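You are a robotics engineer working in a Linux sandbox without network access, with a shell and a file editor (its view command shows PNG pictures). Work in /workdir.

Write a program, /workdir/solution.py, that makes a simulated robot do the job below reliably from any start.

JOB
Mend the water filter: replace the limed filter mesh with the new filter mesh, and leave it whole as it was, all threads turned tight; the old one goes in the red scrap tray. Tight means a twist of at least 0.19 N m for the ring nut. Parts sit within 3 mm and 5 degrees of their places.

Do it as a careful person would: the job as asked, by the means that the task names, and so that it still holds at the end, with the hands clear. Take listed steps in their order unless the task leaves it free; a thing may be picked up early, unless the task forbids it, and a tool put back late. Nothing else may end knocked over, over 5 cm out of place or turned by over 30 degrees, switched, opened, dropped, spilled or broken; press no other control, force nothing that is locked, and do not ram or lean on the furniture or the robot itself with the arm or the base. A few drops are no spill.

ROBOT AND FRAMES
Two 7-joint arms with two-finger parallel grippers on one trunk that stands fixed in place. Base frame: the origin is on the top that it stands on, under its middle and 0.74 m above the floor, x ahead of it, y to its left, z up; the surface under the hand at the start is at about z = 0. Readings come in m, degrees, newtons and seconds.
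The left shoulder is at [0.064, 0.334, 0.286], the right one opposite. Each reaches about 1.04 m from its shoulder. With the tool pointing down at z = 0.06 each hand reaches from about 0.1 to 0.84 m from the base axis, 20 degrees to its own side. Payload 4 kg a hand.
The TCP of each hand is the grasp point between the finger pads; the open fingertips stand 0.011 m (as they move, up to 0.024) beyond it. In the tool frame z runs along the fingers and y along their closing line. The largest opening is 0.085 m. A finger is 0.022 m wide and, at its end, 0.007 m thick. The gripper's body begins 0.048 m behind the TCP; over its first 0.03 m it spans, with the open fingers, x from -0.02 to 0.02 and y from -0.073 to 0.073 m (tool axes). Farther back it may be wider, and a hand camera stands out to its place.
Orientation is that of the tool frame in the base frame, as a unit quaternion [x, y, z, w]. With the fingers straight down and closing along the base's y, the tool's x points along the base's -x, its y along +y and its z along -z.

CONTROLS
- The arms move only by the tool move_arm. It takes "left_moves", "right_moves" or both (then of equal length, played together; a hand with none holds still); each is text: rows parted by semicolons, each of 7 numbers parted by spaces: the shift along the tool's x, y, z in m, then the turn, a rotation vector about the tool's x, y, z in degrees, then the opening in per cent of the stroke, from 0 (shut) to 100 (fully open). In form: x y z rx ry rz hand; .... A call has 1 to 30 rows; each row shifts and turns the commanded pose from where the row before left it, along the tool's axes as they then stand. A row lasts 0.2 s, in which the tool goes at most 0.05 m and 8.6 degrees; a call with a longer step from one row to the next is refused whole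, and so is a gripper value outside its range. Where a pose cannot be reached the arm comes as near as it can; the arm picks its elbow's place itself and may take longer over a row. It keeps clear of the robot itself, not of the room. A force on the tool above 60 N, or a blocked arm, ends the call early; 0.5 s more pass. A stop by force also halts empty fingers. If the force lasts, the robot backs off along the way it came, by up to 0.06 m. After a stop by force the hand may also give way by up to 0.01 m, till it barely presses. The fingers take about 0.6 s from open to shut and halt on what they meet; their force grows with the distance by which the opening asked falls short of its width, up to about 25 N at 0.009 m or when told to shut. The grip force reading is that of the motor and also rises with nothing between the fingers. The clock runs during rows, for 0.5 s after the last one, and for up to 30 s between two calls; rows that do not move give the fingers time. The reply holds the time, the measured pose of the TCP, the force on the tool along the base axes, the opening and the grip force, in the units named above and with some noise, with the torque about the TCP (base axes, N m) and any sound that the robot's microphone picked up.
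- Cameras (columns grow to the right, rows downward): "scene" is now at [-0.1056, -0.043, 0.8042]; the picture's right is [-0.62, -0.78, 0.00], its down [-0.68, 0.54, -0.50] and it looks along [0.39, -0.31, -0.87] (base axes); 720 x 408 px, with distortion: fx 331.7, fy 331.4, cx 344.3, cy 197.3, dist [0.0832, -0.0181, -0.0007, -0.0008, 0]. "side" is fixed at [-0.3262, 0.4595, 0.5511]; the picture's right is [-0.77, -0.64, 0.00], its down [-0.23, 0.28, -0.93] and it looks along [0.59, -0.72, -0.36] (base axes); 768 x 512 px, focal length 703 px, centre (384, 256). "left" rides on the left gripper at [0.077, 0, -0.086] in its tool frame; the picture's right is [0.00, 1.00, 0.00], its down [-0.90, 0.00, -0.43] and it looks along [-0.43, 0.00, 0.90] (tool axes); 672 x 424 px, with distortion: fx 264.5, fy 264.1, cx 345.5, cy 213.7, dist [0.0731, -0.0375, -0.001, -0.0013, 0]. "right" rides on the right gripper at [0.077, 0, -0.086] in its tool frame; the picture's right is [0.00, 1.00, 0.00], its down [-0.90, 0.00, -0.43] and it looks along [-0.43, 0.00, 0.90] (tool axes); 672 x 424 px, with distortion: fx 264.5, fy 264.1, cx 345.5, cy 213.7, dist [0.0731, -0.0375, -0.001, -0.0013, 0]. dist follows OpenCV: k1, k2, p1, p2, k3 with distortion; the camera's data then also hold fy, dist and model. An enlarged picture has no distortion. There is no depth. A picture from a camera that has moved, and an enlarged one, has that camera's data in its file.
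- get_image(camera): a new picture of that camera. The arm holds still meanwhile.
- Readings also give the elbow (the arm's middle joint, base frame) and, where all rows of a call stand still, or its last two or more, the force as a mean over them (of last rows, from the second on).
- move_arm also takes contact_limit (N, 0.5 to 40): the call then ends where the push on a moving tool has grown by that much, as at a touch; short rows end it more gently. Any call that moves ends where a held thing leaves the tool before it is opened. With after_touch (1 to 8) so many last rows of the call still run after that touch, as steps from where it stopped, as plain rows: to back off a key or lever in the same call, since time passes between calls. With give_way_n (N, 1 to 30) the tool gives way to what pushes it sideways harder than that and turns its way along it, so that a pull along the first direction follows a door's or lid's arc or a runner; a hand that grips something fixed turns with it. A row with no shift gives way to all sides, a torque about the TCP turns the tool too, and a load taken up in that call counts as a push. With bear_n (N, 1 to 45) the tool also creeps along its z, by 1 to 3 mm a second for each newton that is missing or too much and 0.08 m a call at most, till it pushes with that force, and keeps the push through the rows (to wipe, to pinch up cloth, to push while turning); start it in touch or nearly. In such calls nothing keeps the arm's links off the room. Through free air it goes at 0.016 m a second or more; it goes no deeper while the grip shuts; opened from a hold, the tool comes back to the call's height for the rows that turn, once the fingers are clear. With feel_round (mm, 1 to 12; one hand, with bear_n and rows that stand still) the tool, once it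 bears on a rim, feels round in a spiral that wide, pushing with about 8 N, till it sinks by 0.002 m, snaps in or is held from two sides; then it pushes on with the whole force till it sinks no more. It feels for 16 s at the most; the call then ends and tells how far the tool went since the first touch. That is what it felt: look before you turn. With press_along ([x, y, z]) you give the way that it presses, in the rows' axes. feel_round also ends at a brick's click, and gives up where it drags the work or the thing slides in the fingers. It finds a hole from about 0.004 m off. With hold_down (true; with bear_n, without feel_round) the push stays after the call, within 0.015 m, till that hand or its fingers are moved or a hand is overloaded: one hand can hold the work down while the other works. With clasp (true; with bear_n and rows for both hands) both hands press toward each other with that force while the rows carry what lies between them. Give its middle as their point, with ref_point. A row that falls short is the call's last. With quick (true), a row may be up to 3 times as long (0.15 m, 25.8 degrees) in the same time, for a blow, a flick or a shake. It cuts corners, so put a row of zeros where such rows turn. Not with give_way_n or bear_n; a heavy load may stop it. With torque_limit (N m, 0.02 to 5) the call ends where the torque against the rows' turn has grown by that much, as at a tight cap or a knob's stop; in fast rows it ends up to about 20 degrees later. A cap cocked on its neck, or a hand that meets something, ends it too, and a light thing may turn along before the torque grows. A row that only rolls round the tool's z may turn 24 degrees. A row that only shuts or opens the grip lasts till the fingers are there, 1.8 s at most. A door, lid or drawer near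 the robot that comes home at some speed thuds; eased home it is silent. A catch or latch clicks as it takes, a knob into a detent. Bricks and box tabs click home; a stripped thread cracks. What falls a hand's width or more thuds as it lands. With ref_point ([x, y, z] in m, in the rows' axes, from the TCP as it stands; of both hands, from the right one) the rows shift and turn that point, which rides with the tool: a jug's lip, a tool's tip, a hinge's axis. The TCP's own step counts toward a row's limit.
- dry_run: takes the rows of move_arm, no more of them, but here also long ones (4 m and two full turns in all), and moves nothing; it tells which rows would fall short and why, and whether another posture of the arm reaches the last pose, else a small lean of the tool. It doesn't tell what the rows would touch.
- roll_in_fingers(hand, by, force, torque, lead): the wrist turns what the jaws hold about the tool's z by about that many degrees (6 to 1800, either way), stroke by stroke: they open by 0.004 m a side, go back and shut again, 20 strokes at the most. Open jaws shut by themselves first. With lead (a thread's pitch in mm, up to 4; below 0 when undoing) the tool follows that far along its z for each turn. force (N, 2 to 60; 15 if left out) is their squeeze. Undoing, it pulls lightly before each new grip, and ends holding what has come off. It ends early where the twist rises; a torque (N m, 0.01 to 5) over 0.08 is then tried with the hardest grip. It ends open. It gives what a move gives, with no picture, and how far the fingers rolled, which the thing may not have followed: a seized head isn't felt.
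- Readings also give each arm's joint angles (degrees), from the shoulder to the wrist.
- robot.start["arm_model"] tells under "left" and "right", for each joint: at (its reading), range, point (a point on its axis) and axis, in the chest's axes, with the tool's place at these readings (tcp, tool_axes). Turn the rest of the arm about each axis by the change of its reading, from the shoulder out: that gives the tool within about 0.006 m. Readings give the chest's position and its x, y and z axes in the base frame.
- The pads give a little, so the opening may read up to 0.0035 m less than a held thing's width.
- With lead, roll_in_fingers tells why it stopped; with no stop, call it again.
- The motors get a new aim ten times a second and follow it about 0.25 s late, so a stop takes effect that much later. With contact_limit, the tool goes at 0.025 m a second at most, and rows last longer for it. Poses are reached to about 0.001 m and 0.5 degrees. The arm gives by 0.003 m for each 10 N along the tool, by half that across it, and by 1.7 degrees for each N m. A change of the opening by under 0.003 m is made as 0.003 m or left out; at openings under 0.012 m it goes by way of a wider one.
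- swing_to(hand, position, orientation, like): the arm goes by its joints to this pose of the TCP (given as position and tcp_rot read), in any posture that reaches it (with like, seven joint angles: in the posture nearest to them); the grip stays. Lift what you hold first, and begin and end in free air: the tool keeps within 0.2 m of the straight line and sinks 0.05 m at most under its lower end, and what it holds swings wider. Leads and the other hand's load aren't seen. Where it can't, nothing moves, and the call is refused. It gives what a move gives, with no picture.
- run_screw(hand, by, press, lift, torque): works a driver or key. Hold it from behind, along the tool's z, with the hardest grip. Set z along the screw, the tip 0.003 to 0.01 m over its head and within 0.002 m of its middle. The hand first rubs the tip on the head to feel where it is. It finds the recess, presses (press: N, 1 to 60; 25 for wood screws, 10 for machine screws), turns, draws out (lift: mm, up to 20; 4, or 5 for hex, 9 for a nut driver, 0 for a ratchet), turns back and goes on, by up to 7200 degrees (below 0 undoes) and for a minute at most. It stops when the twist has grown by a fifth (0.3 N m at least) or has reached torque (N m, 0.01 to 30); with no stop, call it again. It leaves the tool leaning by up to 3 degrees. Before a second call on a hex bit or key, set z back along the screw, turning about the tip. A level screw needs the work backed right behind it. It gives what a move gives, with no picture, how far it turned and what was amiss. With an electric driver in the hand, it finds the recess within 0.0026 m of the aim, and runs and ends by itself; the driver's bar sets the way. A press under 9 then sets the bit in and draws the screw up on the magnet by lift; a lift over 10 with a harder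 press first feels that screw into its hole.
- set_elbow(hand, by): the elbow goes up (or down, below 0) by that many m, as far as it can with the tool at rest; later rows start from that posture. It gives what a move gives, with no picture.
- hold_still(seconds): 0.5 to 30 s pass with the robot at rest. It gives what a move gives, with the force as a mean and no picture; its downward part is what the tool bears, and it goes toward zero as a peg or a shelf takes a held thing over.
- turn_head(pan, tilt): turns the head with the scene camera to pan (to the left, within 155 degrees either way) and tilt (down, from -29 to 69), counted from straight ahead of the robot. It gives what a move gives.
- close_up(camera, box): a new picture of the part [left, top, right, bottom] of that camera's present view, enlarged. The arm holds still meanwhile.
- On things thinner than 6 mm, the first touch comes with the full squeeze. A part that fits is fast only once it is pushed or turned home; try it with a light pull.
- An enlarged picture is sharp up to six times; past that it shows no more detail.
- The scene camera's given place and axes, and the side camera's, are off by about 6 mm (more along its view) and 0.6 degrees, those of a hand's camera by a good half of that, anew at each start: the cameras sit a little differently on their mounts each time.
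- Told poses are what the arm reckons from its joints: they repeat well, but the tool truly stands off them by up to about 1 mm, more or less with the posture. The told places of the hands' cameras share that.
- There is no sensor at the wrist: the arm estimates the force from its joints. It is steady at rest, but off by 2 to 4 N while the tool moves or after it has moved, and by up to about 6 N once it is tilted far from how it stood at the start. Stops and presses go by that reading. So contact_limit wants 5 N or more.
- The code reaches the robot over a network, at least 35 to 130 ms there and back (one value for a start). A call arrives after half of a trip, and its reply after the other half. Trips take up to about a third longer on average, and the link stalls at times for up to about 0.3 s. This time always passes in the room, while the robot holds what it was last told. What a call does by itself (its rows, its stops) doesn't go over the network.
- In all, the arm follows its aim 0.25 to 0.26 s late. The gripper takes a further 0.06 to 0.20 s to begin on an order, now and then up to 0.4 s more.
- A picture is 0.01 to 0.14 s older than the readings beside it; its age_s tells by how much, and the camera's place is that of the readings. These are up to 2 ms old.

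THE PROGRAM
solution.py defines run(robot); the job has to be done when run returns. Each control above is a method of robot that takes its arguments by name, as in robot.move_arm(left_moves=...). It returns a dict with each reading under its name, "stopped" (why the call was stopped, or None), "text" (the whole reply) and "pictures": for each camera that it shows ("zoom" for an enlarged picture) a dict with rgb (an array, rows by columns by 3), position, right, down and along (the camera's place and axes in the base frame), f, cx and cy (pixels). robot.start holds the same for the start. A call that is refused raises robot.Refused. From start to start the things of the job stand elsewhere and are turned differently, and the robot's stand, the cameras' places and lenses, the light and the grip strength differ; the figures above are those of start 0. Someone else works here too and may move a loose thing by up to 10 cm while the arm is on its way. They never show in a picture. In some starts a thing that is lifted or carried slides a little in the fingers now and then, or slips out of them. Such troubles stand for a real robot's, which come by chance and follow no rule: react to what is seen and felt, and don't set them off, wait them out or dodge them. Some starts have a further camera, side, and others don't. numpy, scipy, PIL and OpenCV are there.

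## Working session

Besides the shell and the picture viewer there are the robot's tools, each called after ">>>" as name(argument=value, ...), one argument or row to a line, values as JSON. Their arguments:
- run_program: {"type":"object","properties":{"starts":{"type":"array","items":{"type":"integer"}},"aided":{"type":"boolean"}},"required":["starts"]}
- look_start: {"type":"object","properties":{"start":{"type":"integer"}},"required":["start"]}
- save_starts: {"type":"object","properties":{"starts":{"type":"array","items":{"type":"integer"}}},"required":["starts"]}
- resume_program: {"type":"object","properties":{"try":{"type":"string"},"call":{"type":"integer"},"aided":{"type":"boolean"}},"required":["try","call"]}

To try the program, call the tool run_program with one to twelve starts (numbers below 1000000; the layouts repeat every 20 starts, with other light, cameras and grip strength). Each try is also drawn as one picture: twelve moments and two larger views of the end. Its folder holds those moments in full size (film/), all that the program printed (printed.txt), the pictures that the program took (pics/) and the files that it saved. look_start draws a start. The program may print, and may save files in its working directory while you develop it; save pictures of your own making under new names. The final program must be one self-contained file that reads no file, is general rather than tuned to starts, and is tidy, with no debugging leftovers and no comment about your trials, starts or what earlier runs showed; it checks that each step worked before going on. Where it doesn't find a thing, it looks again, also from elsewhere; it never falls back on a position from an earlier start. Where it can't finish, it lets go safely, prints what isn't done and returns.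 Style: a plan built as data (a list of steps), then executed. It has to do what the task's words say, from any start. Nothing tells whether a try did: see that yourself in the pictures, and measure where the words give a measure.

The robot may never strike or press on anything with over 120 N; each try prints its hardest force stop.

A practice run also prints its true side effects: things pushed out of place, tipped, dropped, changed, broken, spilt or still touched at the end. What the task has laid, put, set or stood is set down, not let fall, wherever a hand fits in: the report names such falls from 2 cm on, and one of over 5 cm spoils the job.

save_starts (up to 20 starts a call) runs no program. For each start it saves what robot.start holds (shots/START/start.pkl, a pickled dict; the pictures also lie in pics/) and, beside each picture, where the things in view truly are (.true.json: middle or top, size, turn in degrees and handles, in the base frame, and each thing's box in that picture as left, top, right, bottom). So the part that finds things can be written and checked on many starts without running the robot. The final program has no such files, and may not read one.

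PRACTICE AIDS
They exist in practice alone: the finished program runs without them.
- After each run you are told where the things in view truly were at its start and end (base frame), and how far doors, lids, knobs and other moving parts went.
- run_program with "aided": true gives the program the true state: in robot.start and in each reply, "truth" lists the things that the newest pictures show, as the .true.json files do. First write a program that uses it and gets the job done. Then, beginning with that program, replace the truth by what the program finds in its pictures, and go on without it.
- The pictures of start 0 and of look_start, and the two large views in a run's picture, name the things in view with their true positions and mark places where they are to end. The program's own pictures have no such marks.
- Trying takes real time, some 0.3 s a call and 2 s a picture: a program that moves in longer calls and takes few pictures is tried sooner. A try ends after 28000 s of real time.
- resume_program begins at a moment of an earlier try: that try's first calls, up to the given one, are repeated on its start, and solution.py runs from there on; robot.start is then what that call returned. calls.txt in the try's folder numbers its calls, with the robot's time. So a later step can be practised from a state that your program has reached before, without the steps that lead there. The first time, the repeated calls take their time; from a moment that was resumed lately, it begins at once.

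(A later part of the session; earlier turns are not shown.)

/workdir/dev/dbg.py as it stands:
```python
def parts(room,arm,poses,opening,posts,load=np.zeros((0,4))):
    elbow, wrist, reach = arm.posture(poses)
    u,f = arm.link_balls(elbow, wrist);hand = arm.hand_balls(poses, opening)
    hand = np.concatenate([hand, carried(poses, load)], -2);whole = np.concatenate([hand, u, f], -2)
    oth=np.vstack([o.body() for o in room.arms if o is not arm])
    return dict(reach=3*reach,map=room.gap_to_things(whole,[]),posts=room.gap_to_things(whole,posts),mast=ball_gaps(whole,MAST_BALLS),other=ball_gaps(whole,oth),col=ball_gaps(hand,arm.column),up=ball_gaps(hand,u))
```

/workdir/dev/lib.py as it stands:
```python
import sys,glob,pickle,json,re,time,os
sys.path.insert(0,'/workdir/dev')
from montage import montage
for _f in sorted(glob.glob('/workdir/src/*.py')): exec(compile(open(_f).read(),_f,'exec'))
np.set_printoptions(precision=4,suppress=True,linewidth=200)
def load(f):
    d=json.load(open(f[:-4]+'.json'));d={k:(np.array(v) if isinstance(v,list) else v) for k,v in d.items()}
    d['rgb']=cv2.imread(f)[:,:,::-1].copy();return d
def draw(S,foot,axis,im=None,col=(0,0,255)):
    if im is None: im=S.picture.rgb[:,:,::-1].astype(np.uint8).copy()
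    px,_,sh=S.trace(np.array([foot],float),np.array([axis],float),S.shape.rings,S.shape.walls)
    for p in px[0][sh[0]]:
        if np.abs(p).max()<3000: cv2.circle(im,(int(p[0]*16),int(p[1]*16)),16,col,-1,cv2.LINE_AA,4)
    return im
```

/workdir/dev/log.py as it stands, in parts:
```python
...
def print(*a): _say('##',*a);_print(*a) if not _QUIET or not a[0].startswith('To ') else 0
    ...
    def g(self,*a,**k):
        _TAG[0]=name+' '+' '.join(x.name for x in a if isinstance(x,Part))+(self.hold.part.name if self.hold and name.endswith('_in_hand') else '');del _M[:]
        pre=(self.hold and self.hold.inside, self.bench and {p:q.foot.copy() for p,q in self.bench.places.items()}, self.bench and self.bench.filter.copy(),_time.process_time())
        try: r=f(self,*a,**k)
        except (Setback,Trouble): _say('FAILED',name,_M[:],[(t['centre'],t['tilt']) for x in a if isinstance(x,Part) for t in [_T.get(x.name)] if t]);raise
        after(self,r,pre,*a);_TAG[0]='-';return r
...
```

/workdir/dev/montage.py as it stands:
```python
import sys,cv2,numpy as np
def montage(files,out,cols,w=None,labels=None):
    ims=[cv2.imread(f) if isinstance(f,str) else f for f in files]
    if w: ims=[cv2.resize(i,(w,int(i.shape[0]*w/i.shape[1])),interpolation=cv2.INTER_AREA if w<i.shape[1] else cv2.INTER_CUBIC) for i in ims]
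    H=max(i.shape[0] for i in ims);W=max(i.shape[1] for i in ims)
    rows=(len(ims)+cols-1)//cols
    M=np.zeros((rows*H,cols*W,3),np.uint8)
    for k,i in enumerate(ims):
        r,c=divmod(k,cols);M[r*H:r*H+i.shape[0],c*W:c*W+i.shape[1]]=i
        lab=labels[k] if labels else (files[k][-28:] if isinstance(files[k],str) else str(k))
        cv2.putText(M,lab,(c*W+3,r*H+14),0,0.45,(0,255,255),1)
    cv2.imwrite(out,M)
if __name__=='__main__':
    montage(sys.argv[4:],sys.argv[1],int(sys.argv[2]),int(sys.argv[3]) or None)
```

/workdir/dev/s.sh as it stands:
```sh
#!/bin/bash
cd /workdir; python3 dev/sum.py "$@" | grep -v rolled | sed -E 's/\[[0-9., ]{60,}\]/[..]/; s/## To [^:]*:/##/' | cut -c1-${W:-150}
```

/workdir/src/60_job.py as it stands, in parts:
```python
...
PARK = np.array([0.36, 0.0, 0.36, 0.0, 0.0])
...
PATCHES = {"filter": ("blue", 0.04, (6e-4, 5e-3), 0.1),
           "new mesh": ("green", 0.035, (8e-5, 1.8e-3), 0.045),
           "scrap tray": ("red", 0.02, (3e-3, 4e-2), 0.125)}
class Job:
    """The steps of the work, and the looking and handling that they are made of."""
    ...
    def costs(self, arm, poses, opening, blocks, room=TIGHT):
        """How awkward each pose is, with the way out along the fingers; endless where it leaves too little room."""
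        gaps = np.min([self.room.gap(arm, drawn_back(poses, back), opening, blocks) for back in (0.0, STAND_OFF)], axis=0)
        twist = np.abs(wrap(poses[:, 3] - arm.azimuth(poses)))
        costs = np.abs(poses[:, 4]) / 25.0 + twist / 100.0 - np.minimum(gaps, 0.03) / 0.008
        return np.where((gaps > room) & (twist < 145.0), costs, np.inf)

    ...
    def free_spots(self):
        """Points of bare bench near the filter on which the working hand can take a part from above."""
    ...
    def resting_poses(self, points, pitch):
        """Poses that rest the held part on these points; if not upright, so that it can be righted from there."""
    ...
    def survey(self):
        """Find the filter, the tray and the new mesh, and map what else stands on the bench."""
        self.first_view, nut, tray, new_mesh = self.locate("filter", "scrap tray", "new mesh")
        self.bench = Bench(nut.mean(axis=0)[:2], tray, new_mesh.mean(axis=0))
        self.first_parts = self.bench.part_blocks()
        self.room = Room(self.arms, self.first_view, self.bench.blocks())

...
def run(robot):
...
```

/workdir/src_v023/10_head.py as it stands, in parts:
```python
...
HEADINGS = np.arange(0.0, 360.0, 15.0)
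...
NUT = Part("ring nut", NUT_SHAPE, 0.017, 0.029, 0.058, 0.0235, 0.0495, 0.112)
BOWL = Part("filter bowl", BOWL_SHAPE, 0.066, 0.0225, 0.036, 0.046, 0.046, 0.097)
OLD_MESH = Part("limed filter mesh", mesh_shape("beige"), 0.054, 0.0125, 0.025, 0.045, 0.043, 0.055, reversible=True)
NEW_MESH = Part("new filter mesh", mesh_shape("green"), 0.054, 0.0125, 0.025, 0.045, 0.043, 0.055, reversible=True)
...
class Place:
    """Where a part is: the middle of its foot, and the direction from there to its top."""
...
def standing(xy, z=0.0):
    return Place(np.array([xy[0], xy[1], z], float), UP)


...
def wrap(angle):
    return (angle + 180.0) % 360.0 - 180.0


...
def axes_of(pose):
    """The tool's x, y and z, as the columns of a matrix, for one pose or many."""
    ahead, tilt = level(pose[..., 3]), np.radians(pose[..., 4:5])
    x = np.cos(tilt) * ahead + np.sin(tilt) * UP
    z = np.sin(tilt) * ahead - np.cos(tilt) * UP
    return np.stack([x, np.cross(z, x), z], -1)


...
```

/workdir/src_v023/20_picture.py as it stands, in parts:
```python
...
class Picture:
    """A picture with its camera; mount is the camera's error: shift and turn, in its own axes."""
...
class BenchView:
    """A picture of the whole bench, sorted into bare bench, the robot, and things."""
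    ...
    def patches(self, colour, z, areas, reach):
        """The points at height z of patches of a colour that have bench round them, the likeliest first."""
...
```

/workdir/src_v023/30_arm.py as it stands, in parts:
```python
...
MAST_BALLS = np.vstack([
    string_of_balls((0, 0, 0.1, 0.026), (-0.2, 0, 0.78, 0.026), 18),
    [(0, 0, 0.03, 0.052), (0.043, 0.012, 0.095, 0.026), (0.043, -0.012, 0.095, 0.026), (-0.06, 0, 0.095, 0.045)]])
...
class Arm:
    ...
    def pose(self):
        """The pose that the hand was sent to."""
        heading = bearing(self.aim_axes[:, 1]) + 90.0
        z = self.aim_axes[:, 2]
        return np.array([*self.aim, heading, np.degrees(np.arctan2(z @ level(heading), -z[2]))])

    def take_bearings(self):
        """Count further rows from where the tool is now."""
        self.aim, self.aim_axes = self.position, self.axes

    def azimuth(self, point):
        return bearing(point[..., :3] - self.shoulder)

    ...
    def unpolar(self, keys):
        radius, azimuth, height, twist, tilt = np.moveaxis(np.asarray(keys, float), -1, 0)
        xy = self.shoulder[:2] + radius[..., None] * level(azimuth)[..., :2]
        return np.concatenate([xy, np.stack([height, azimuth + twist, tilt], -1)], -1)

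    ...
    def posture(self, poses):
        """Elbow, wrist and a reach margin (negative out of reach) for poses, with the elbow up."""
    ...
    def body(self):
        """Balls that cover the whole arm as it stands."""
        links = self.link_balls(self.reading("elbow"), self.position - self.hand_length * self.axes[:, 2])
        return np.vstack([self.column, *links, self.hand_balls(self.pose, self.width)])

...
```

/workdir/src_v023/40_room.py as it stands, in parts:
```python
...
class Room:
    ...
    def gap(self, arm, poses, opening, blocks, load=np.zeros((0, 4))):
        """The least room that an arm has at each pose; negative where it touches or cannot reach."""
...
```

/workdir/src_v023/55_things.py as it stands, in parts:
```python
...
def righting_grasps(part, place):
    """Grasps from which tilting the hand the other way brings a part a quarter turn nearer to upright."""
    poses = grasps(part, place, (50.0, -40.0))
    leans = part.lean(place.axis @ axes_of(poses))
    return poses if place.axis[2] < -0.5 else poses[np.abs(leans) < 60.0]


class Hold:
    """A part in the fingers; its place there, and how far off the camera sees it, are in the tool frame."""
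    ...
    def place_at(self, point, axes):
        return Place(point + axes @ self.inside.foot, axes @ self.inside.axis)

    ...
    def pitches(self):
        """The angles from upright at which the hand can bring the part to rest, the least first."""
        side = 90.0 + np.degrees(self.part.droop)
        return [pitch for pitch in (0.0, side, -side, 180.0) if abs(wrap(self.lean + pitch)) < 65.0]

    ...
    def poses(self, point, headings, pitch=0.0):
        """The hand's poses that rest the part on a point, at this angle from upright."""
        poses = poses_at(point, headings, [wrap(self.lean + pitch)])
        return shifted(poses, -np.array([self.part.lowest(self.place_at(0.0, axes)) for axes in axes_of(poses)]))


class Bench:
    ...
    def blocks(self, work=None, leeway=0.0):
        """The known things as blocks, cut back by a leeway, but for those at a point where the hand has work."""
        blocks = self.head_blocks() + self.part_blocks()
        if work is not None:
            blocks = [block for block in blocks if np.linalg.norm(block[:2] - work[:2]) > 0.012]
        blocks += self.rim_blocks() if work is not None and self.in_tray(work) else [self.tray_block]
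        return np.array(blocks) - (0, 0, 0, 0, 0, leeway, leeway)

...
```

```bash
cd /workdir && dev/s.sh runs/023_start{41,50,70,52,53,54,55,56,57,58,59} | grep -v -e untangle
```

```text
===== runs/023_start41
 24 67 calib left 5 [-0.9 -1. 13.2] [0.3 0.1 0.1] [ 215. -100.3 60.1] misfit 0.77
 41 166 ref ring nut [0.3 0.1 0.2] l tilt -0 lean -0 w 58.0 err [-0. -0.4 0.5] tilt 0/0 [0.43, 0.43]
 176 470 ## The is mended.
===== runs/023_start50
 23 65 calib right 5 [ 0.6 -2.1 9.6] [-0.3 -0.1 -0.1] [350.1 84.9 60.1] misfit 0.58
 27 73 look r ring nut [350. 85. 42.] shift [-0.1 -0.1 -1.2] err [ 0. -0.2 -1.7] tilt 0/0 [0.42] cpu 0
 83 248 stop move_arm stopped in row 11 (right hand): the held thing left the tool; the commanded pose is now the measured one
 90 258 CHANGES [[222, 95], [340, -4], [289, -1], [222, -16]]
 93 265 SEARCH limed mesh [214. 86. 31.] err [-0.5 -0. 0.1] tilt 0/0 [0.75, 0.75, 0.26] cpu 4
 93 265 ## the limed mesh slipped out of the fingers
 104 288 ## the fingers met something on the way to the limed mesh
 113 305 MOVED scrap tray [0.16, 0.07, 0.017] [0.157, 0.057, 0.017]
 115 309 MOVED scrap tray [0.157, 0.057, 0.017] [0.155, 0.055, 0.018]
 117 314 stop move_arm stopped in row 18 (right hand): the held thing left the tool; the commanded pose is now the measured one
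 124 324 CHANGES [[228, 7], [228, 125], [134, 127], [181, 82], [129, 1]]
 133 339 SEARCH limed mesh [165. 76. 31.] err [-0.4 -0.1 0. ] tilt 0/0 [0.0, 0.0, 0.32, 0.12, 0.77, 0.27] cpu 7
 133 339 ## the limed mesh slipped out of the fingers
 146 362 ## the scrap tray is not quite where it was thought to be
 163 389 CHANGES [[228, 7], [228, 125], [137, 127], [127, 1], [239, 78]]
 181 412 SEARCH new mesh [881. 177. 27.] err [0.4 0. 0. ] tilt 0/0 [..] cpu 5
 181 412 ## no hand could get to where the new mesh was thought to be
 205 466 look l new mesh [532. 87. 0.] shift [ 2.4 -3.2 0.4] err [ 4.2 -2.1 0. ] tilt 0/0 [0.81, 0.3] cpu 3
 288 678 ## The is mended.
===== runs/023_start70
 24 64 calib right 5 [1.7 5.3 1.7] [ 0.2 -0.1 -0.1] [349.2 85.2 60. ] misfit 0.45
 108 283 look l new mesh [883. 180. 0.] shift [-36.7 12.5 0. ] err [1.6 2.5 0. ] tilt 0/0 [0.85, 0.2] cpu 3
 108 283 ## the new mesh is not quite where it was thought to be
 208 540 ## The is mended.
===== runs/023_start52
 23 66 calib left 5 [ 2.1 -0.4 -3.7] [ 0.2 -0.1 -0.1] [ 165.5 -100. 60. ] misfit 0.38
 174 463 ## The is mended.
===== runs/023_start53
 24 64 calib left 5 [ 1.7 4.3 -4.1] [-0.1 0.1 -0.2] [ 215. -100.1 59.9] misfit 0.53
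 101 269 look l new mesh [86. 85. 0.] shift [15.2 10. 0. ] err [-0.1 0.2 0. ] tilt 0/0 [0.86, 0.33] cpu 3
 101 269 ## the new mesh is not quite where it was thought to be
 153 361 ## the fingers did not get the ring nut
 157 365 look l ring nut [287. 92. 0.] shift [-14.2 43. -0. ] err [ 4.9 -12.5 -0.5] tilt 0/0 [0.36, 0.23, 0.29] cpu 5
 157 365 ## the ring nut is not quite where it was thought to be
 161 373 ## the ring nut is not quite where it was thought to be
 196 502 ## The is mended.
===== runs/023_start54
 22 62 calib left 5 [1.6 3.7 2.6] [0.2 0.2 0. ] [215. -50.2 60. ] misfit 0.47
 131 325 hand bowl [-0.4 0. 45.8] slid [0. 0. 0.2] lean -0.1 err [-0.8 0.2 -0.9] tilt 0/0 [0.44, 0.44]
 175 465 ## The is mended.
===== runs/023_start55
 25 76 calib left 5 [1.4 1.3 4.5] [-0.1 -0.1 -0.1] [ 164.4 -200.5 60. ] misfit 0.48
 103 287 ## the new mesh is not quite where it was thought to be
 128 342 joints left True [53. 9. 63. 92. -8. 84. 11.] [420.2 330.2 360. 0. 0. ]
 131 347 CHANGES [[336, -14], [242, -386]]
 134 353 SEARCH bowl [307. -13. 33.] err [ 0.4 -0.9 0. ] tilt 0/0 [0.58, 0.49, 0.13] cpu 5
 134 353 FAILED look_at [0.58, 0.49, 0.13] [([0.307, -0.012, 0.033], 0)]
 134 353 ## the bowl was not where it should be
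 174 440 felt [-0.0004, 0.0013, 0.0001]']
 196 537 ## The is mended.
===== runs/023_start56
 24 73 calib left 5 [-1.8 1.9 -2.7] [-0.1 -0. -0. ] [165.3 -99.6 60. ] misfit 0.50
 43 183 hand ring nut [ 1. 0. 26.1] slid [0.3 0. 2.6] lean -0.4 err [ 0.5 -0.6 2.7] tilt 1/0 [0.73, 0.73]
 99 280 ## the new mesh is not quite where it was thought to be
 149 374 ## the fingers did not get the ring nut
 158 391 CHANGES [[293, -188], [178, -353], [245, -97]]
 162 400 SEARCH ring nut [ 288. -200. 8.] err [ 0. 0.5 -0.5] tilt 0/0 [0.75, 0.34, 0.32, 0.39] cpu 5
 162 400 FAILED look_at [0.75, 0.34, 0.32, 0.39] [([0.288, -0.2, 0.009], 0)]
 162 400 ## the ring nut was not where it should be
 196 533 ## The is mended.
===== runs/023_start57
 25 71 calib left 5 [-2.1 0.3 -2.7] [-0. -0.1 -0.1] [214.4 -50.4 60. ] misfit 0.41
 175 477 ## The is mended.
===== runs/023_start58
 23 66 calib left 5 [-1.4 -1. 1. ] [ 0.1 -0.1 -0. ] [214.4 -50.5 60. ] misfit 0.44
 189 510 ## The is mended.
===== runs/023_start59
 24 65 calib left 5 [-1.3 1.3 0.6] [-0.1 0.2 0.1] [ 215.6 -149.8 60. ] misfit 0.33
 41 156 ref ring nut [ 0.3 -0. 1.4] l tilt -0 lean -0 w 58.0 err [ 0.5 -0.9 1. ] tilt 0/0 [0.43, 0.43]
 73 215 look l bowl [313. 9. 0.] shift [13.5 8. 0.5] err [0.4 0.6 0. ] tilt 0/0 [0.65, 0.44, 0.19] cpu 4
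 199 497 ## The is mended.
```

```bash
cd /workdir && head -n 50 runs/023_start45/log.txt | grep -v untangle | cut -c1-220; echo; sed -n '/== put the limed/,/== fit the new/p' runs/023_start50/log.txt | cut -c1-200
```

```text
   1     0 == move the hands out of the view
   5    15 == look over the bench
   7    16 == measure the filter
  23    64 calib left 5 [-0.7 -2.2  0.1] [0.5 0.2 0.2] [ 214.9 -100.1   60. ] misfit 0.37 [0.63, 0.63, 0.63, 0.63, 0.63, 0.44, 0.44, 0.44, 0.44, 0.44, 0.52, 0.52, 0.52, 0.52, 0.52, 0.47, 0.47, 0.47, 0.47, 0.47, 0.43, 0.4
  23    64 tails 90.0 -90.0
  23    64 == unscrew the ring nut and put it aside
  27    72 look l ring nut [ 215. -100.   42.] shift [-0.1 -0.  -0.6] err [-0.2 -0.1 -1.1] tilt 0/0 [0.44] cpu 0
  29   143 ['fingers rolled: -600.0'] [0, -1]
  35   160 stop roll_in_fingers it has come off its thread and is still held
  35   160 ['fingers rolled: -200.0'] [0, -1]
  37   160 ref  ring nut [-0.  -0.4  2. ] l tilt -0 lean -0 w 58.0 err [-0.3 -0.3  1.1] tilt 0/1 [0.42, 0.42]
  41   175 stop move_arm stopped in row 10 (left hand): the held thing left the tool; the commanded pose is now the measured one
  41   175 ['heard: thud'] 
  48   185 CHANGES [[332, 114], [207, -156], [286, -117]]
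  51   190 SEARCH ring nut [338.  94.   8.] err [-0.6 -0.  -0.5] tilt 180/180 [0.69, 0.76, 0.23] cpu 5
  51   190 ## To unscrew the ring nut and put it aside: the ring nut slipped out of the fingers; going on from there.
  51   190 == lift off the bowl and put it aside
  56   203   seal [0. 0.] [0.3]
  56   203 look l filter bowl [ 215. -100.   46.] shift [-0.1  0.   0. ] err [-0.2 -0.1  0. ] tilt 0/0 [0.52] cpu 0
  60   210 ref  filter bowl [-0.6 -0.1  1.1] l tilt 0 lean 0 w 36.0 err [-0.4 -0.2  0. ] tilt 0/0 [0.52, 0.52]
  64   217 hand filter bowl [-0.1  0.  46. ] slid [0.  0.  0.2] lean -0.1 err [ 0.1  0.  -0.5] tilt 0/0 [0.53, 0.53]
  67   224 touch z 0.0456
  71   227 look l filter bowl [210.  60.   0.] shift [ 0.2 -0.2  0.4] err [ 0.4 -0.1  0. ] tilt 0/0 [0.61, 0.44, 0.15] cpu 4
  71   227 == put the limed mesh in the scrap tray
  75   236   seal [-0.   0.1] [0.67]
  75   236 look l limed filter mesh [ 215. -100.   43.] shift [-0.2  0.6  0. ] err [-0.4  0.4 -0. ] tilt 0/0 [0.72] cpu 0
  82   246 ref  limed filter mesh [-0.9  0.3  2. ] l tilt 0 lean 0 w 24.8 err [ 0.   0.3 -0. ] tilt 0/1 [0.69, 0.69]
  86   253 tray True [ 224.3 -287.2] [130.2 161.9] [0.23, -0.29, 0.018]
  87   253 hand limed filter mesh [-0.5  0.  46. ] slid [0.1 0.  0.6] lean -1.3 err [-1.4  0.5 -0.7] tilt 1/1 [0.69, 0.69]
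  90   262 touch z 0.0484
  94   265 look l limed filter mesh [ 224. -285.    4.] shift [ 0.8 -0.3  1.6] err [-0.4 -0.3  0. ] tilt 0/0 [0.7, 0.24] cpu 3
  95   265 tray True [ 223.8 -286.6] [163.7 131.5] [0.23, -0.29, 0.018]
  95   265 == fit the new mesh
  99   275 look l new filter mesh [195. 149.  -0.] shift [ 1.5 -7.9 -0. ] err [ 0.2 -0.4  0. ] tilt 0/0 [0.8, 0.37] cpu 3
 106   288 ref  new filter mesh [-2.4 -0.1  2.4] l tilt 15 lean 15 w 24.8 err [-0.2  0.3  0. ] tilt 0/0 [0.85, 0.85]
 110   298 hand new filter mesh [-10.9   0.   42.8] slid [1.  0.  0.1] lean 14.7 err [ 0.5 -1.3 -0.3] tilt 1/0 [0.75, 0.76]
 110   298   seal [-0.2 -0.2] [0.45]
 112   305 touch z 0.0875
 116   308   seal [-0.4  0.1] [0.65]
 116   308 look l new filter mesh [ 214. -100.   43.] shift [-1.1  1.  -0.3] err [-0.7 -0.7 -0. ] tilt 0/0 [0.76] cpu 0
 116   308 == fit the bowl
 120   312 look l filter bowl [176.  94.  -0.] shift [-34.4  33.6  -0. ] err [ 2.  -3.5  0. ] tilt 0/0 [0.35, 0.13, 0.1] cpu 4
 120   312 ## To fit the bowl: the filter bowl is not quite where it was thought to be; going on from there.
 124   320 look l filter bowl [174.  97.   0.] shift [-2.   3.1  0. ] err [-0.1 -0.4  0. ] tilt 0/0 [0.6, 0.41, 0.14] cpu 5
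 131   334 ref  filter bowl [-1.3 -0.2  1.2] l tilt 0 lean 0 w 36.0 err [-0.1 -0.5 -0. ] tilt 0/0 [0.54, 0.54]
 135   341 hand filter bowl [-0.1  0.  46.3] slid [0.  0.  0.1] lean -0.1 err [ 0.4 -1.  -0.1] tilt 0/0 [0.41, 0.41]
 138   349 touch z 0.0921
 142   352   seal [0. 0.] [0.3]
 142   352 look l filter bowl [ 214. -100.   46.] shift [-0.4  0.5  0.2] err [ 0.1 -0.6  0. ] tilt 0/0 [0.53] cpu 0
 142   352 == put the ring nut on

  70   222 == put the limed mesh in the scrap tray
  74   231   seal [-0.3 -0.5] [0.7]
  74   231 look r limed filter mesh [349.  85.  43.] shift [-0.7 -0.   0. ] err [ 0.4 -0.1 -0. ] tilt 0/0 [0.74] cpu 0
  81   241 ref  limed filter mesh [-0.4 -0.4  1.4] r tilt -0 lean -0 w 24.8 err [0.2 0.  0. ] tilt 0/0 [0.67, 0.67]
  83   248 stop move_arm stopped in row 11 (right hand): the held thing left the tool; the commanded pose is now the measured one
  90   258 CHANGES [[222, 95], [340, -4], [289, -1], [222, -16]]
  93   265 SEARCH limed filter mesh [214.  86.  31.] err [-0.5 -0.   0.1] tilt 0/0 [0.75, 0.75, 0.26] cpu 4
  93   265 ## To put the limed mesh in the scrap tray: the limed filter mesh slipped out of the fingers; going on from there.
  97   274 look r limed filter mesh [214.  86.   4.] shift [ 0.5 -0.2 -0.1] err [-0.1 -0.1  0. ] tilt 0/0 [0.73, 0.73, 0.29] cpu 4
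 101   286 touch z 0.0537
 102   287 touch z 0.0536
 104   288 ## To put the limed mesh in the scrap tray: the fingers met something on the way to the limed filter mesh; going on from there.
 108   292 look r limed filter mesh [212.  86.   4.] shift [-2.2  0.6  0.5] err [-1.2  0.3  0.5] tilt 2/0 [0.72, 0.74, 0.39] cpu 3
 111   303 touch z 0.0536
 112   304 touch z 0.0534
 113   305 MOVED scrap tray [0.16, 0.07, 0.017] [0.157, 0.057, 0.017]
 115   305 ref  limed filter mesh [-4.9 -0.3  4.7] r tilt 0 lean 2 w 24.8 err [-0.7  0.5 -1.4] tilt 2/2 [0.58, 0.58]
 115   309 MOVED scrap tray [0.157, 0.057, 0.017] [0.155, 0.055, 0.018]
 117   314 stop move_arm stopped in row 18 (right hand): the held thing left the tool; the commanded pose is now the measured one
 124   324 CHANGES [[228, 7], [228, 125], [134, 127], [181, 82], [129, 1]]
 133   339 SEARCH limed filter mesh [165.  76.  31.] err [-0.4 -0.1  0. ] tilt 0/0 [0.0, 0.0, 0.32, 0.12, 0.77, 0.27] cpu 7
 133   339 ## To put the limed mesh in the scrap tray: the limed filter mesh slipped out of the fingers; going on from there.
 137   345 look r limed filter mesh [165.  76.   4.] shift [-0.  0. -0.] err [-0.4 -0.1  0. ] tilt 0/0 [0.79, 0.27] cpu 3
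 142   356 ref  limed filter mesh [ 0.1 -0.3  1. ] r tilt -0 lean -0 w 24.8 err [-0.1 -0.2  0. ] tilt 0/0 [0.7, 0.7]
 146   362 tray True [152.9  48.6] [134.7 162.7] [0.155, 0.055, 0.018]
 146   362 ## To put the limed mesh in the scrap tray: the scrap tray is not quite where it was thought to be; going on from there.
 149   365 tray True [152.4  49.3] [130.3 162.6] [0.155, 0.055, 0.018]
 150   365 hand limed filter mesh [-0.1  0.  45.3] slid [-0.2  0.   0.4] lean -0.4 err [-0.2 -0.6 -0.9] tilt 1/0 [0.7, 0.7]
 153   374 touch z 0.0489
 157   377 look r limed filter mesh [153.  50.   4.] shift [0.3 0.7 0.4] err [-0.2  0.7  0. ] tilt 0/0 [0.82, 0.32] cpu 3
 158   377 tray True [151.7  48.8] [131.9 164.4] [0.155, 0.055, 0.018]
 158   377 == fit the new mesh
```

```bash
cd /workdir && sed -n '/== put the ring nut on/,/== tighten/p' runs/023_start53/log.txt | cut -c1-200; sed -n '/== put the ring nut on/,/== tighten/p' runs/023_start56/log.txt | cut -c1-200; cat dev/t21.py
```

```text
 142   340 == put the ring nut on
 146   344 look l ring nut [301.  49.   0.] shift [-0.1 -0.1  0. ] err [ 0.1 -0.6 -0.5] tilt 0/0 [0.73, 0.38, 0.27] cpu 4
 153   361 ## To put the ring nut on: the fingers did not get the ring nut; going on from there.
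 157   365 look l ring nut [287.  92.   0.] shift [-14.2  43.   -0. ] err [  4.9 -12.5  -0.5] tilt 0/0 [0.36, 0.23, 0.29] cpu 5
 157   365 ## To put the ring nut on: the ring nut is not quite where it was thought to be; going on from there.
 161   373 look l ring nut [283. 105.   0.] shift [-4.1 12.4  0. ] err [ 0.7 -0.1 -0.5] tilt 0/0 [0.74, 0.36, 0.29] cpu 5
 161   373 ## To put the ring nut on: the ring nut is not quite where it was thought to be; going on from there.
 165   380 look l ring nut [283. 105.  -0.] shift [-0.1  0.  -0. ] err [ 0.6 -0.1 -0.5] tilt 0/0 [0.71, 0.34, 0.23] cpu 5
 169   393 ref  ring nut [-0.1 -0.3  1.1] l tilt 0 lean 0 w 58.0 err [-0.1  0.1 -0.5] tilt 0/0 [0.73, 0.73]
 173   400 hand ring nut [-0.3  0.  23. ] slid [ 0.3  0.  -0.3] lean -0.4 err [-0.3  0.1  0.2] tilt 1/1 [0.72, 0.72]
 174   408 touch z 0.0727
 178   411 look l ring nut [ 215. -100.   50.] shift [-0.2  0.2 -0.1] err [0.3 0.1 0.1] tilt 0/0 [0.51] cpu 0
 178   411 == tighten the ring nut
 140   354 == put the ring nut on
 144   359 look l ring nut [ 311. -139.    0.] shift [0.2 0.5 0. ] err [ 0.5  1.  -0.5] tilt 0/0 [0.73, 0.36, 0.22] cpu 4
 149   374 ## To put the ring nut on: the fingers did not get the ring nut; going on from there.
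 158   391 CHANGES [[293, -188], [178, -353], [245, -97]]
 162   400 SEARCH ring nut [ 288. -200.    8.] err [ 0.   0.5 -0.5] tilt 0/0 [0.75, 0.34, 0.32, 0.39] cpu 5
 162   400 FAILED look_at [0.75, 0.34, 0.32, 0.39] [([0.288, -0.2, 0.009], 0)]
 162   400 ## To put the ring nut on: the ring nut was not where it should be; going on from there.
 166   410 look l ring nut [ 288. -199.    0.] shift [0.4 0.5 0. ] err [ 0.4  0.9 -0.5] tilt 0/0 [0.76, 0.35, 0.19] cpu 4
 170   422 ref  ring nut [-0.9 -0.1  1.1] l tilt -0 lean -0 w 58.1 err [ 0.4  0.8 -0.5] tilt 0/0 [0.64, 0.64]
 174   431 hand ring nut [ 0.3  0.  24.1] slid [0.4 0.  1. ] lean -0.9 err [0.5 0.2 0.6] tilt 1/0 [0.74, 0.74]
 177   441 touch z 0.074
 181   444 look l ring nut [165. -99.  49.] shift [-0.1  0.9 -1.2] err [ 0.4  0.8 -0.9] tilt 0/0 [0.58] cpu 0
 181   444 == tighten the ring nut
# montage: t21.py run:n ... ; the outline at the truth-guided best fit, side by side with the plain picture
exec(open('dev/lib.py').read())
PARTS={p.name:p for p in(NUT,BOWL,OLD_MESH,NEW_MESH)}
ims=[];labs=[]
for arg in sys.argv[1:]:
    run,ns=arg.split(':');ns=[int(x) for x in ns.split(',')]
    for e in pickle.load(open('runs/'+run+'/log.pkl','rb')):
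        if e['n'] not in ns: continue
        p=PARTS[[p for p in PARTS if p in e['tag']][0]];t={t['name']:t for t in e['truth']}.get(p.name)
        S=Sight(Picture(e['pic'],e['mount'].get(e['cam'],np.zeros(6))),p.shape)
        im=S.picture.rgb[:,:,::-1].astype(np.uint8).copy();lab=''
        ims.append(im.copy());labs.append('%s %d %s'%(run,e['n'],e['tag']))
        if t:
            c=np.array(t['centre']);a=np.radians(t['tilt'])
            axes=np.sin(a)*level(np.arange(0,360,10.))+np.cos(a)*UP
            f=S.best(np.tile(c,(36,1)),axes,.003,turns=np.eye(3))
            if f.place is not None: im=draw(S,f.place.foot,f.place.axis);lab='%.2f'%f.match
        ims.append(im);labs.append(lab)
montage(ims,'view/a.png',2,labels=labs)
```

```bash
cd /workdir && cat dev/lib.py; ls dev shots | head -80; cat dev/drop.py
```

```text
import sys,glob,pickle,json,re,time,os
sys.path.insert(0,'/workdir/dev')
from montage import montage
for _f in sorted(glob.glob('/workdir/src/*.py')): exec(compile(open(_f).read(),_f,'exec'))
np.set_printoptions(precision=4,suppress=True,linewidth=200)
def load(f):
    d=json.load(open(f[:-4]+'.json'));d={k:(np.array(v) if isinstance(v,list) else v) for k,v in d.items()}
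    d['rgb']=cv2.imread(f)[:,:,::-1].copy();return d
def draw(S,foot,axis,im=None,col=(0,0,255)):
    if im is None: im=S.picture.rgb[:,:,::-1].astype(np.uint8).copy()
    px,_,sh=S.trace(np.array([foot],float),np.array([axis],float),S.shape.rings,S.shape.walls)
    for p in px[0][sh[0]]:
        if np.abs(p).max()<3000: cv2.circle(im,(int(p[0]*16),int(p[1]*16)),16,col,-1,cv2.LINE_AA,4)
    return im
dev:
aid1.py
base.py
dbg.py
drop.py
e1.py
e2.py
e3.py
e4.py
ed.py
exp1.py
fake.py
lib.py
log.py
mkset.py
montage.py
overlay.py
s.sh
set.pkl
sum.py
t1.py
t10.py
t11.py
t12.py
t13.py
t14.py
t15.py
t16.py
t17.py
t18.py
t19.py
t2.py
t20.py
t21.py
t22.py
t23.py
t24.py
t25.py
t26.py
t27.py
t3.py
t4.py
t5.py
t6.py
t7.py
t8.py
t9.py
t_room.py
t_scene.py

shots:
0
1
10
11
12
13
14
15
16
17
18
19
2
3
4
5
6
7
8
9

# ---- dev: drop the carried part on purpose, once in chosen steps, to practise the recovery
import sys as _sys
_follow=Arm.follow;_DONE=set();_RNG=[None];_LEFT={}
DROP_STEPS=('unscrew','lift off','put the limed','fit the new','fit the bowl','put the ring')
def _fo(self,poses,**k):
    j=_J[0];h=j.hold
    if _RNG[0] is None: _RNG[0]=np.random.default_rng(int(abs(np.asarray(j.link.robot.start['pictures']['left']['rgb'])[::7,::7].astype(int).sum())))
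    step=_STEP[0];R=_RNG[0]
    if step not in _LEFT: _LEFT[step]=R.random() if step.startswith(DROP_STEPS) and R.random()<DROP_P else None
    if not h or h.arm is not self or k or step in _DONE or _LEFT[step] is None or _sys._getframe(1).f_code.co_name!='go' or len(poses)<6: return _follow(self,poses,**k)
    n=min(max(int(_LEFT[step]*len(poses)),1),len(poses)-2,26);_DONE.add(step)
    rows=self.rows(poses[:n+2]);o=min(100,100*(h.part.width+.02)/STROKE)
    spin=R.choice([0,-1,1,1])*R.uniform(10,20)*(poses[n,2]>.1 or np.linalg.norm(poses[n,:2]-j.bench.filter)>.12)
    rows=rows[:n]+[[*np.array(r[:3])*.7,0,spin,0] for r in (rows[n],rows[n],rows[n+1])]
    text='; '.join(' '.join('%.6f'%v for v in [*r,o if i>=n else 0]) for i,r in enumerate(rows))
    j.link.call('move_arm',**{self.side+'_moves':text},quick=True);self.take_bearings();_say('DROP',h.part.name,(h.lowest*1e3).round(),'spin %.0f'%spin)
    self.opening=h.part.opening;_follow(self,self.line(self.pose*(1,1,1,1,0)+(0,0,.03,0,0),.015))
    self.fingers(0.0);return False
Arm.follow=_fo
DROP_P=0.3
```

```bash
cd /workdir && sed -n '150,170p' runs/023_start45/calls.txt | cut -c1-200; ls runs/023_start45 runs/023_start45/film
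```

```text
150 368.2 s move_arm
151 372.6 s move_arm
152 374.0 s move_arm
153 374.1 s close_up
154 378.0 s move_arm
155 378.9 s dry_run
156 381.3 s move_arm
157 381.4 s close_up
158 384.5 s move_arm
159 385.4 s move_arm
160 386.4 s move_arm
161 389.1 s move_arm
162 390.4 s move_arm
163 392.2 s move_arm
164 392.3 s close_up
165 398.0 s set_elbow
166 398.1 s dry_run
167 399.7 s move_arm
168 400.7 s move_arm
169 400.8 s close_up
170 406.6 s move_arm
runs/023_start45:
calls.txt
film
film.png
log.pkl
log.txt
pics
printed.txt
solution.py

runs/023_start45/film:
00_0s.png
01_23s.png
02_48s.png
03_78s.png
04_178s.png
05_220s.png
06_263s.png
07_334s.png
08_414s.png
09_492s.png
10_579s.png
11_693s.png
```

```bash
cd /workdir && cat dev/fake.py | head -80; cat dev/t24.py | head -50
```

```text
# offline kinematic stand-in for the robot, to test the planner on all layouts
exec(open('dev/lib.py').read())
class Fake:
    class Refused(Exception): pass
    def __init__(s,f):
        d=pickle.load(open(f,'rb'));s.start=dict(d['start']);s.pic=d['pic'];s.rd=dict(d['readings'])
        n=re.search(r'start(\d+)',f).group(1)
        s.start['pictures']=pickle.load(open(f'shots/{n}/start.pkl','rb'))['pictures']
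        s.T={t['name']:t for g in glob.glob(f'shots/{n}/pics/*.true.json') for t in json.load(open(g))['things']};s.rows=0
    def move_arm(s,**k):
        for side in('left','right'):
            if side+'_moves' in k:
                p=np.array(s.rd[side+'_position']);R=Rotation.from_quat(s.rd[side+'_tcp_rot']);arm=[a for a in s.job.arms if a.side==side][0]
                for r in k[side+'_moves'].split(';'):
                    r=np.array(r.split(),float);assert np.linalg.norm(r[:3])<.05 and np.linalg.norm(r[3:6])<8.6,r
                    p=p+R.apply(r[:3]);R=R*Rotation.from_rotvec(r[3:6],degrees=True);s.rows+=1
                A=R.as_matrix();h=bearing(A[:,1])+90;pose=np.array([*p,h,np.degrees(np.arctan2(A[:,2]@level(h),-A[2,2]))])
                s.rd=dict(s.rd);s.rd.update({side+'_position':p,side+'_tcp_rot':R.as_quat(),side+'_elbow':arm.posture(pose)[0],side+'_gripper_width':max(r[6]*.00085,s.grip if r[6]==0 else 0),side+'_joint angles':[0]*6+[arm.roll_sign*wrap(h-arm.azimuth(p))]})
        return dict(s.rd,stopped=None,text='')
    def dry_run(s,**k): return dict(text='ok')
    def turn_head(s,**k): return dict(s.rd)
    def set_elbow(s,**k): return dict(s.rd)
    def get_image(s,**k): return dict(pictures=dict(scene=s.pic))
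    def roll_in_fingers(s,hand,**k):
        s.rd=dict(s.rd);s.rd[hand+'_gripper_width']=.058;return dict(s.rd,text='still held torque asked for')
def look(self,arm,part): self.link.robot.grip=part.width;return self.places[part]
Job.look_at=look;Job.look_in_hand=lambda s:None
Job.sight_nut=lambda s,a:(None if 0 else s.places[NUT],1,None)
Eye.calibrate=lambda s,a,b:(np.array(s.arm.link.robot.T['ring nut']['centre']),0)
_feel=Arm.feel
Arm.feel=lambda s,g,**k:_feel(s,shifted(g,.005*UP) if s.link.robot.job.hold else g)
_go=Job.go
def go(s,arm,goal):
    n=s.link.robot.rows;t=time.time();r=_go(s,arm,goal)
    if V: print('   ',arm.side,goal.round(2),r,s.link.robot.rows-n,round(time.time()-t,1))
    return r
Job.go=go
V=len(sys.argv)>1
for f in sorted(glob.glob('runs/*/survey.pkl')):
    if V and not f.endswith('start%s/survey.pkl'%sys.argv[1]): continue
    r=Fake(f);r.grip=0;job=r.job=Job(r);job.link.readings=r.rd
    for a in job.arms: a.take_bearings()
    t=time.time();out=[]
    try:
        for text,step,*a in PLAN:
            if V: print(text)
            step(job,*a)
            if step is Job.survey:
                job.tray=np.array(r.T['scrap tray']['centre'][:2]);job.places[NEW_MESH]=standing(r.T['new filter mesh']['centre'])
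            if step is Job.put_aside: out.append(job.places[a[0]].foot[:2].round(2).tolist())
    except Trouble as e: out.append((text,str(e)))
    print(f,job.worker.side,r.rows,round(time.time()-t,1),out)
if V and len(sys.argv)>2:
    a=job.worker;ps=job.hold.poses(np.array([[*job.tray,TRAY_FLOOR]]),HEADINGS);print(job.hold.lean)
    for p,c in zip(ps,job.costs(a,ps,.06,np.array(job.tray))): 
        q=shifted(p,.055*UP)
        if np.isfinite(c): print(p,c,job.room.gap(a,np.array([p,q]),.025,job.posts(job.tray)),a.posture(np.array([p,q]))[2])
if V and job.hold:
    exec(open('dev/dbg.py').read());a=job.hold.arm
    print(a.pose,parts(job.room,a,a.pose[None],a.width,job.posts(),job.hold.balls))
    g=job.hold.poses(np.array([*job.filter,.067]),[job.heading]);print(g,parts(job.room,a,g,a.width,job.posts(),job.hold.balls))
exec(open('dev/lib.py').read())
PARTS={p.name:p for p in(NUT,BOWL,OLD_MESH,NEW_MESH)}
D=pickle.load(open('dev/set.pkl','rb'));ims=[];labs=[]
for a in sys.argv[1:]:
    run,n=a.split(':');n=int(n)
    o=[o for o in D if o['run']==run and o['n']==n][0];p=PARTS[o['part']];P=Picture(o['pic'],o['mount']);S=Sight(P,LOOSE_BOWL_SHAPE if p is BOWL else p.shape);c=np.array(o['truth']['centre'])
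    f=S.on_level(p,c*(1,1,0),.04,p.rests[-1]);g=S.fit(f.place,.004,turns=np.eye(3))
    print(a,c,f.match,p.middle(f.place),g.match,p.middle(g.place),g.place.axis,P.origin)
    ims+= [draw(S,f.place.foot,f.place.axis),cv2.cvtColor((S.paint*255).astype(np.uint8),cv2.COLOR_GRAY2BGR)]
montage(ims,'view/a.png',2)
```

View /workdir/runs/023_start45/film/08_414s.png

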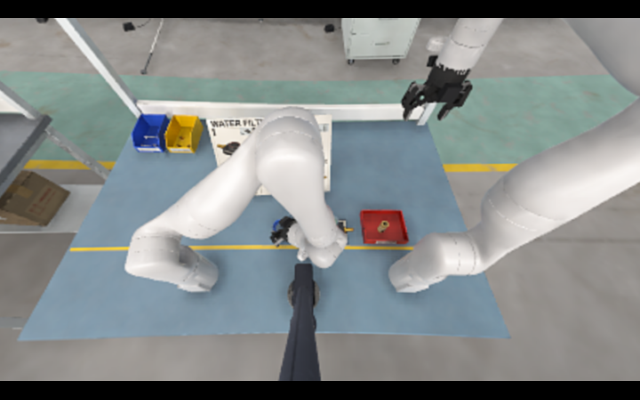

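```bash
cd /workdir && cat > dev/offline.py <<'EOF'
# an offline Job, with parked arms, from a run's log
exec(open('dev/lib.py').read())
PARTS={p.name:p for p in(NUT,BOWL,OLD_MESH,NEW_MESH)}
class Rb:
    class Refused(Exception): pass
def place_arm(job,arm,pose,width=None):
    rd=job.link.readings
    rd[arm.side+'_position']=pose[:3].copy();rd[arm.side+'_tcp_rot']=Rotation.from_matrix(axes_of(pose)).as_quat();rd[arm.side+'_elbow']=arm.posture(pose)[0]
    rd[arm.side+'_joint angles']=[0]*6+[arm.roll_sign*wrap(pose[3]-arm.azimuth(pose))]
    if width is not None: rd[arm.side+'_gripper_width']=width
    arm.take_bearings()
def offline(run,n=None,worker=None):
    L=pickle.load(open('runs/'+run+'/log.pkl','rb'));k=int(run.split('start')[1])%20
    r=Rb();r.start=pickle.load(open(f'shots/{k}/start.pkl','rb'));job=Job(r);job.link.readings=dict(r.start)
    for a in job.arms: place_arm(job,a,a.unpolar(PARK))
    v=BenchView(Picture(L[0]['pic']),np.vstack([MAST_BALLS]+[a.body() for a in job.arms]))
    job.locate=lambda *names:(v,*[v.patches(*PATCHES[x])[0] for x in names])
    job.survey()
    e=[e for e in L if n is None or e['n']<=n][-1]
    b=job.bench;b.filter=e['bench'][0].copy();b.tray_block,b.lengthwise=e['bench'][1];b.tray=np.array(b.tray_block[:2])
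    b.places={PARTS[k]:Place(f.copy(),a) for k,(f,a) in e['bench'][2].items()}
    job.worker=job.arms[0 if k==10 else 1];job.heading=job.worker.azimuth(np.append(b.filter,0))
    if e['hold']:
        h=job.hold=Hold(job.worker,PARTS[e['hold'][0]],standing((0,0)));h.inside=Place(*e['hold'][1:3])
    return job,e,L
EOF
cat > dev/t28.py <<'EOF'
exec(open('dev/offline.py').read())
job,e,L=offline('023_start45',153)
h=job.hold;print(h.inside,h.lean,h.pitches)
pts=job.free_spots();print(len(pts),pts[:12,:2].round(2).tolist())
for pitch in h.pitches:
    print(pitch,[p.round(2).tolist() for p in islice(job.resting_poses(pts,pitch),6)])
for p in pts[:8]:
    ps=h.poses(p,HEADINGS,h.pitches[0]);c=job.costs(h.arm,ps,NUT.opening,job.bench.blocks(p));print(p,np.isfinite(c).sum(),ps[0,2:])
    for q in ps[np.isfinite(c)]:
        pl=h.place_at(q[:3],axes_of(q));g=righting_grasps(NUT,pl);print('   ',q.round(2),pl.axis,g[:,2:].round(3).tolist(),job.room.gap(h.arm,g,NUT.opening,job.bench.blocks()),h.arm.posture(g)[2])
EOF
python3 dev/t28.py 2>&1 | cut -c1-260 | head -60
```

```text
Place(foot=array([-0.0021,  0.    ,  0.0106]), axis=array([0.6408, 0.    , 0.7677])) 140.14905589935054 [np.float64(-90.0), 180.0]
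31 [[0.23, 0.07], [0.24, 0.09], [0.25, 0.05], [0.27, 0.05], [0.28, 0.05], [0.37, -0.21], [0.07, -0.14], [0.36, -0.17], [0.51, -0.22], [0.34, -0.15], [0.4, -0.2], [0.26, 0.15]]
-90.0 []
180.0 [[0.22, 0.06, 0.02, 225.0, -39.85], [0.23, 0.08, 0.02, 225.0, -39.85], [0.24, 0.08, 0.02, 285.0, -39.85], [0.24, 0.05, 0.02, 210.0, -39.85], [0.27, 0.04, 0.02, 285.0, -39.85], [0.26, 0.05, 0.02, 210.0, -39.85]]
[0.23 0.07 0.  ] 0 [ 0.0374  0.     50.1491]
[0.24 0.09 0.  ] 0 [ 0.0374  0.     50.1491]
[0.25 0.05 0.  ] 0 [ 0.0374  0.     50.1491]
[0.27 0.05 0.  ] 0 [ 0.0374  0.     50.1491]
[0.28 0.05 0.  ] 0 [ 0.0374  0.     50.1491]
[ 0.37 -0.21  0.  ] 0 [ 0.0374  0.     50.1491]
[ 0.07 -0.14  0.  ] 0 [ 0.0374  0.     50.1491]
[ 0.36 -0.17  0.  ] 0 [ 0.0374  0.     50.1491]
```

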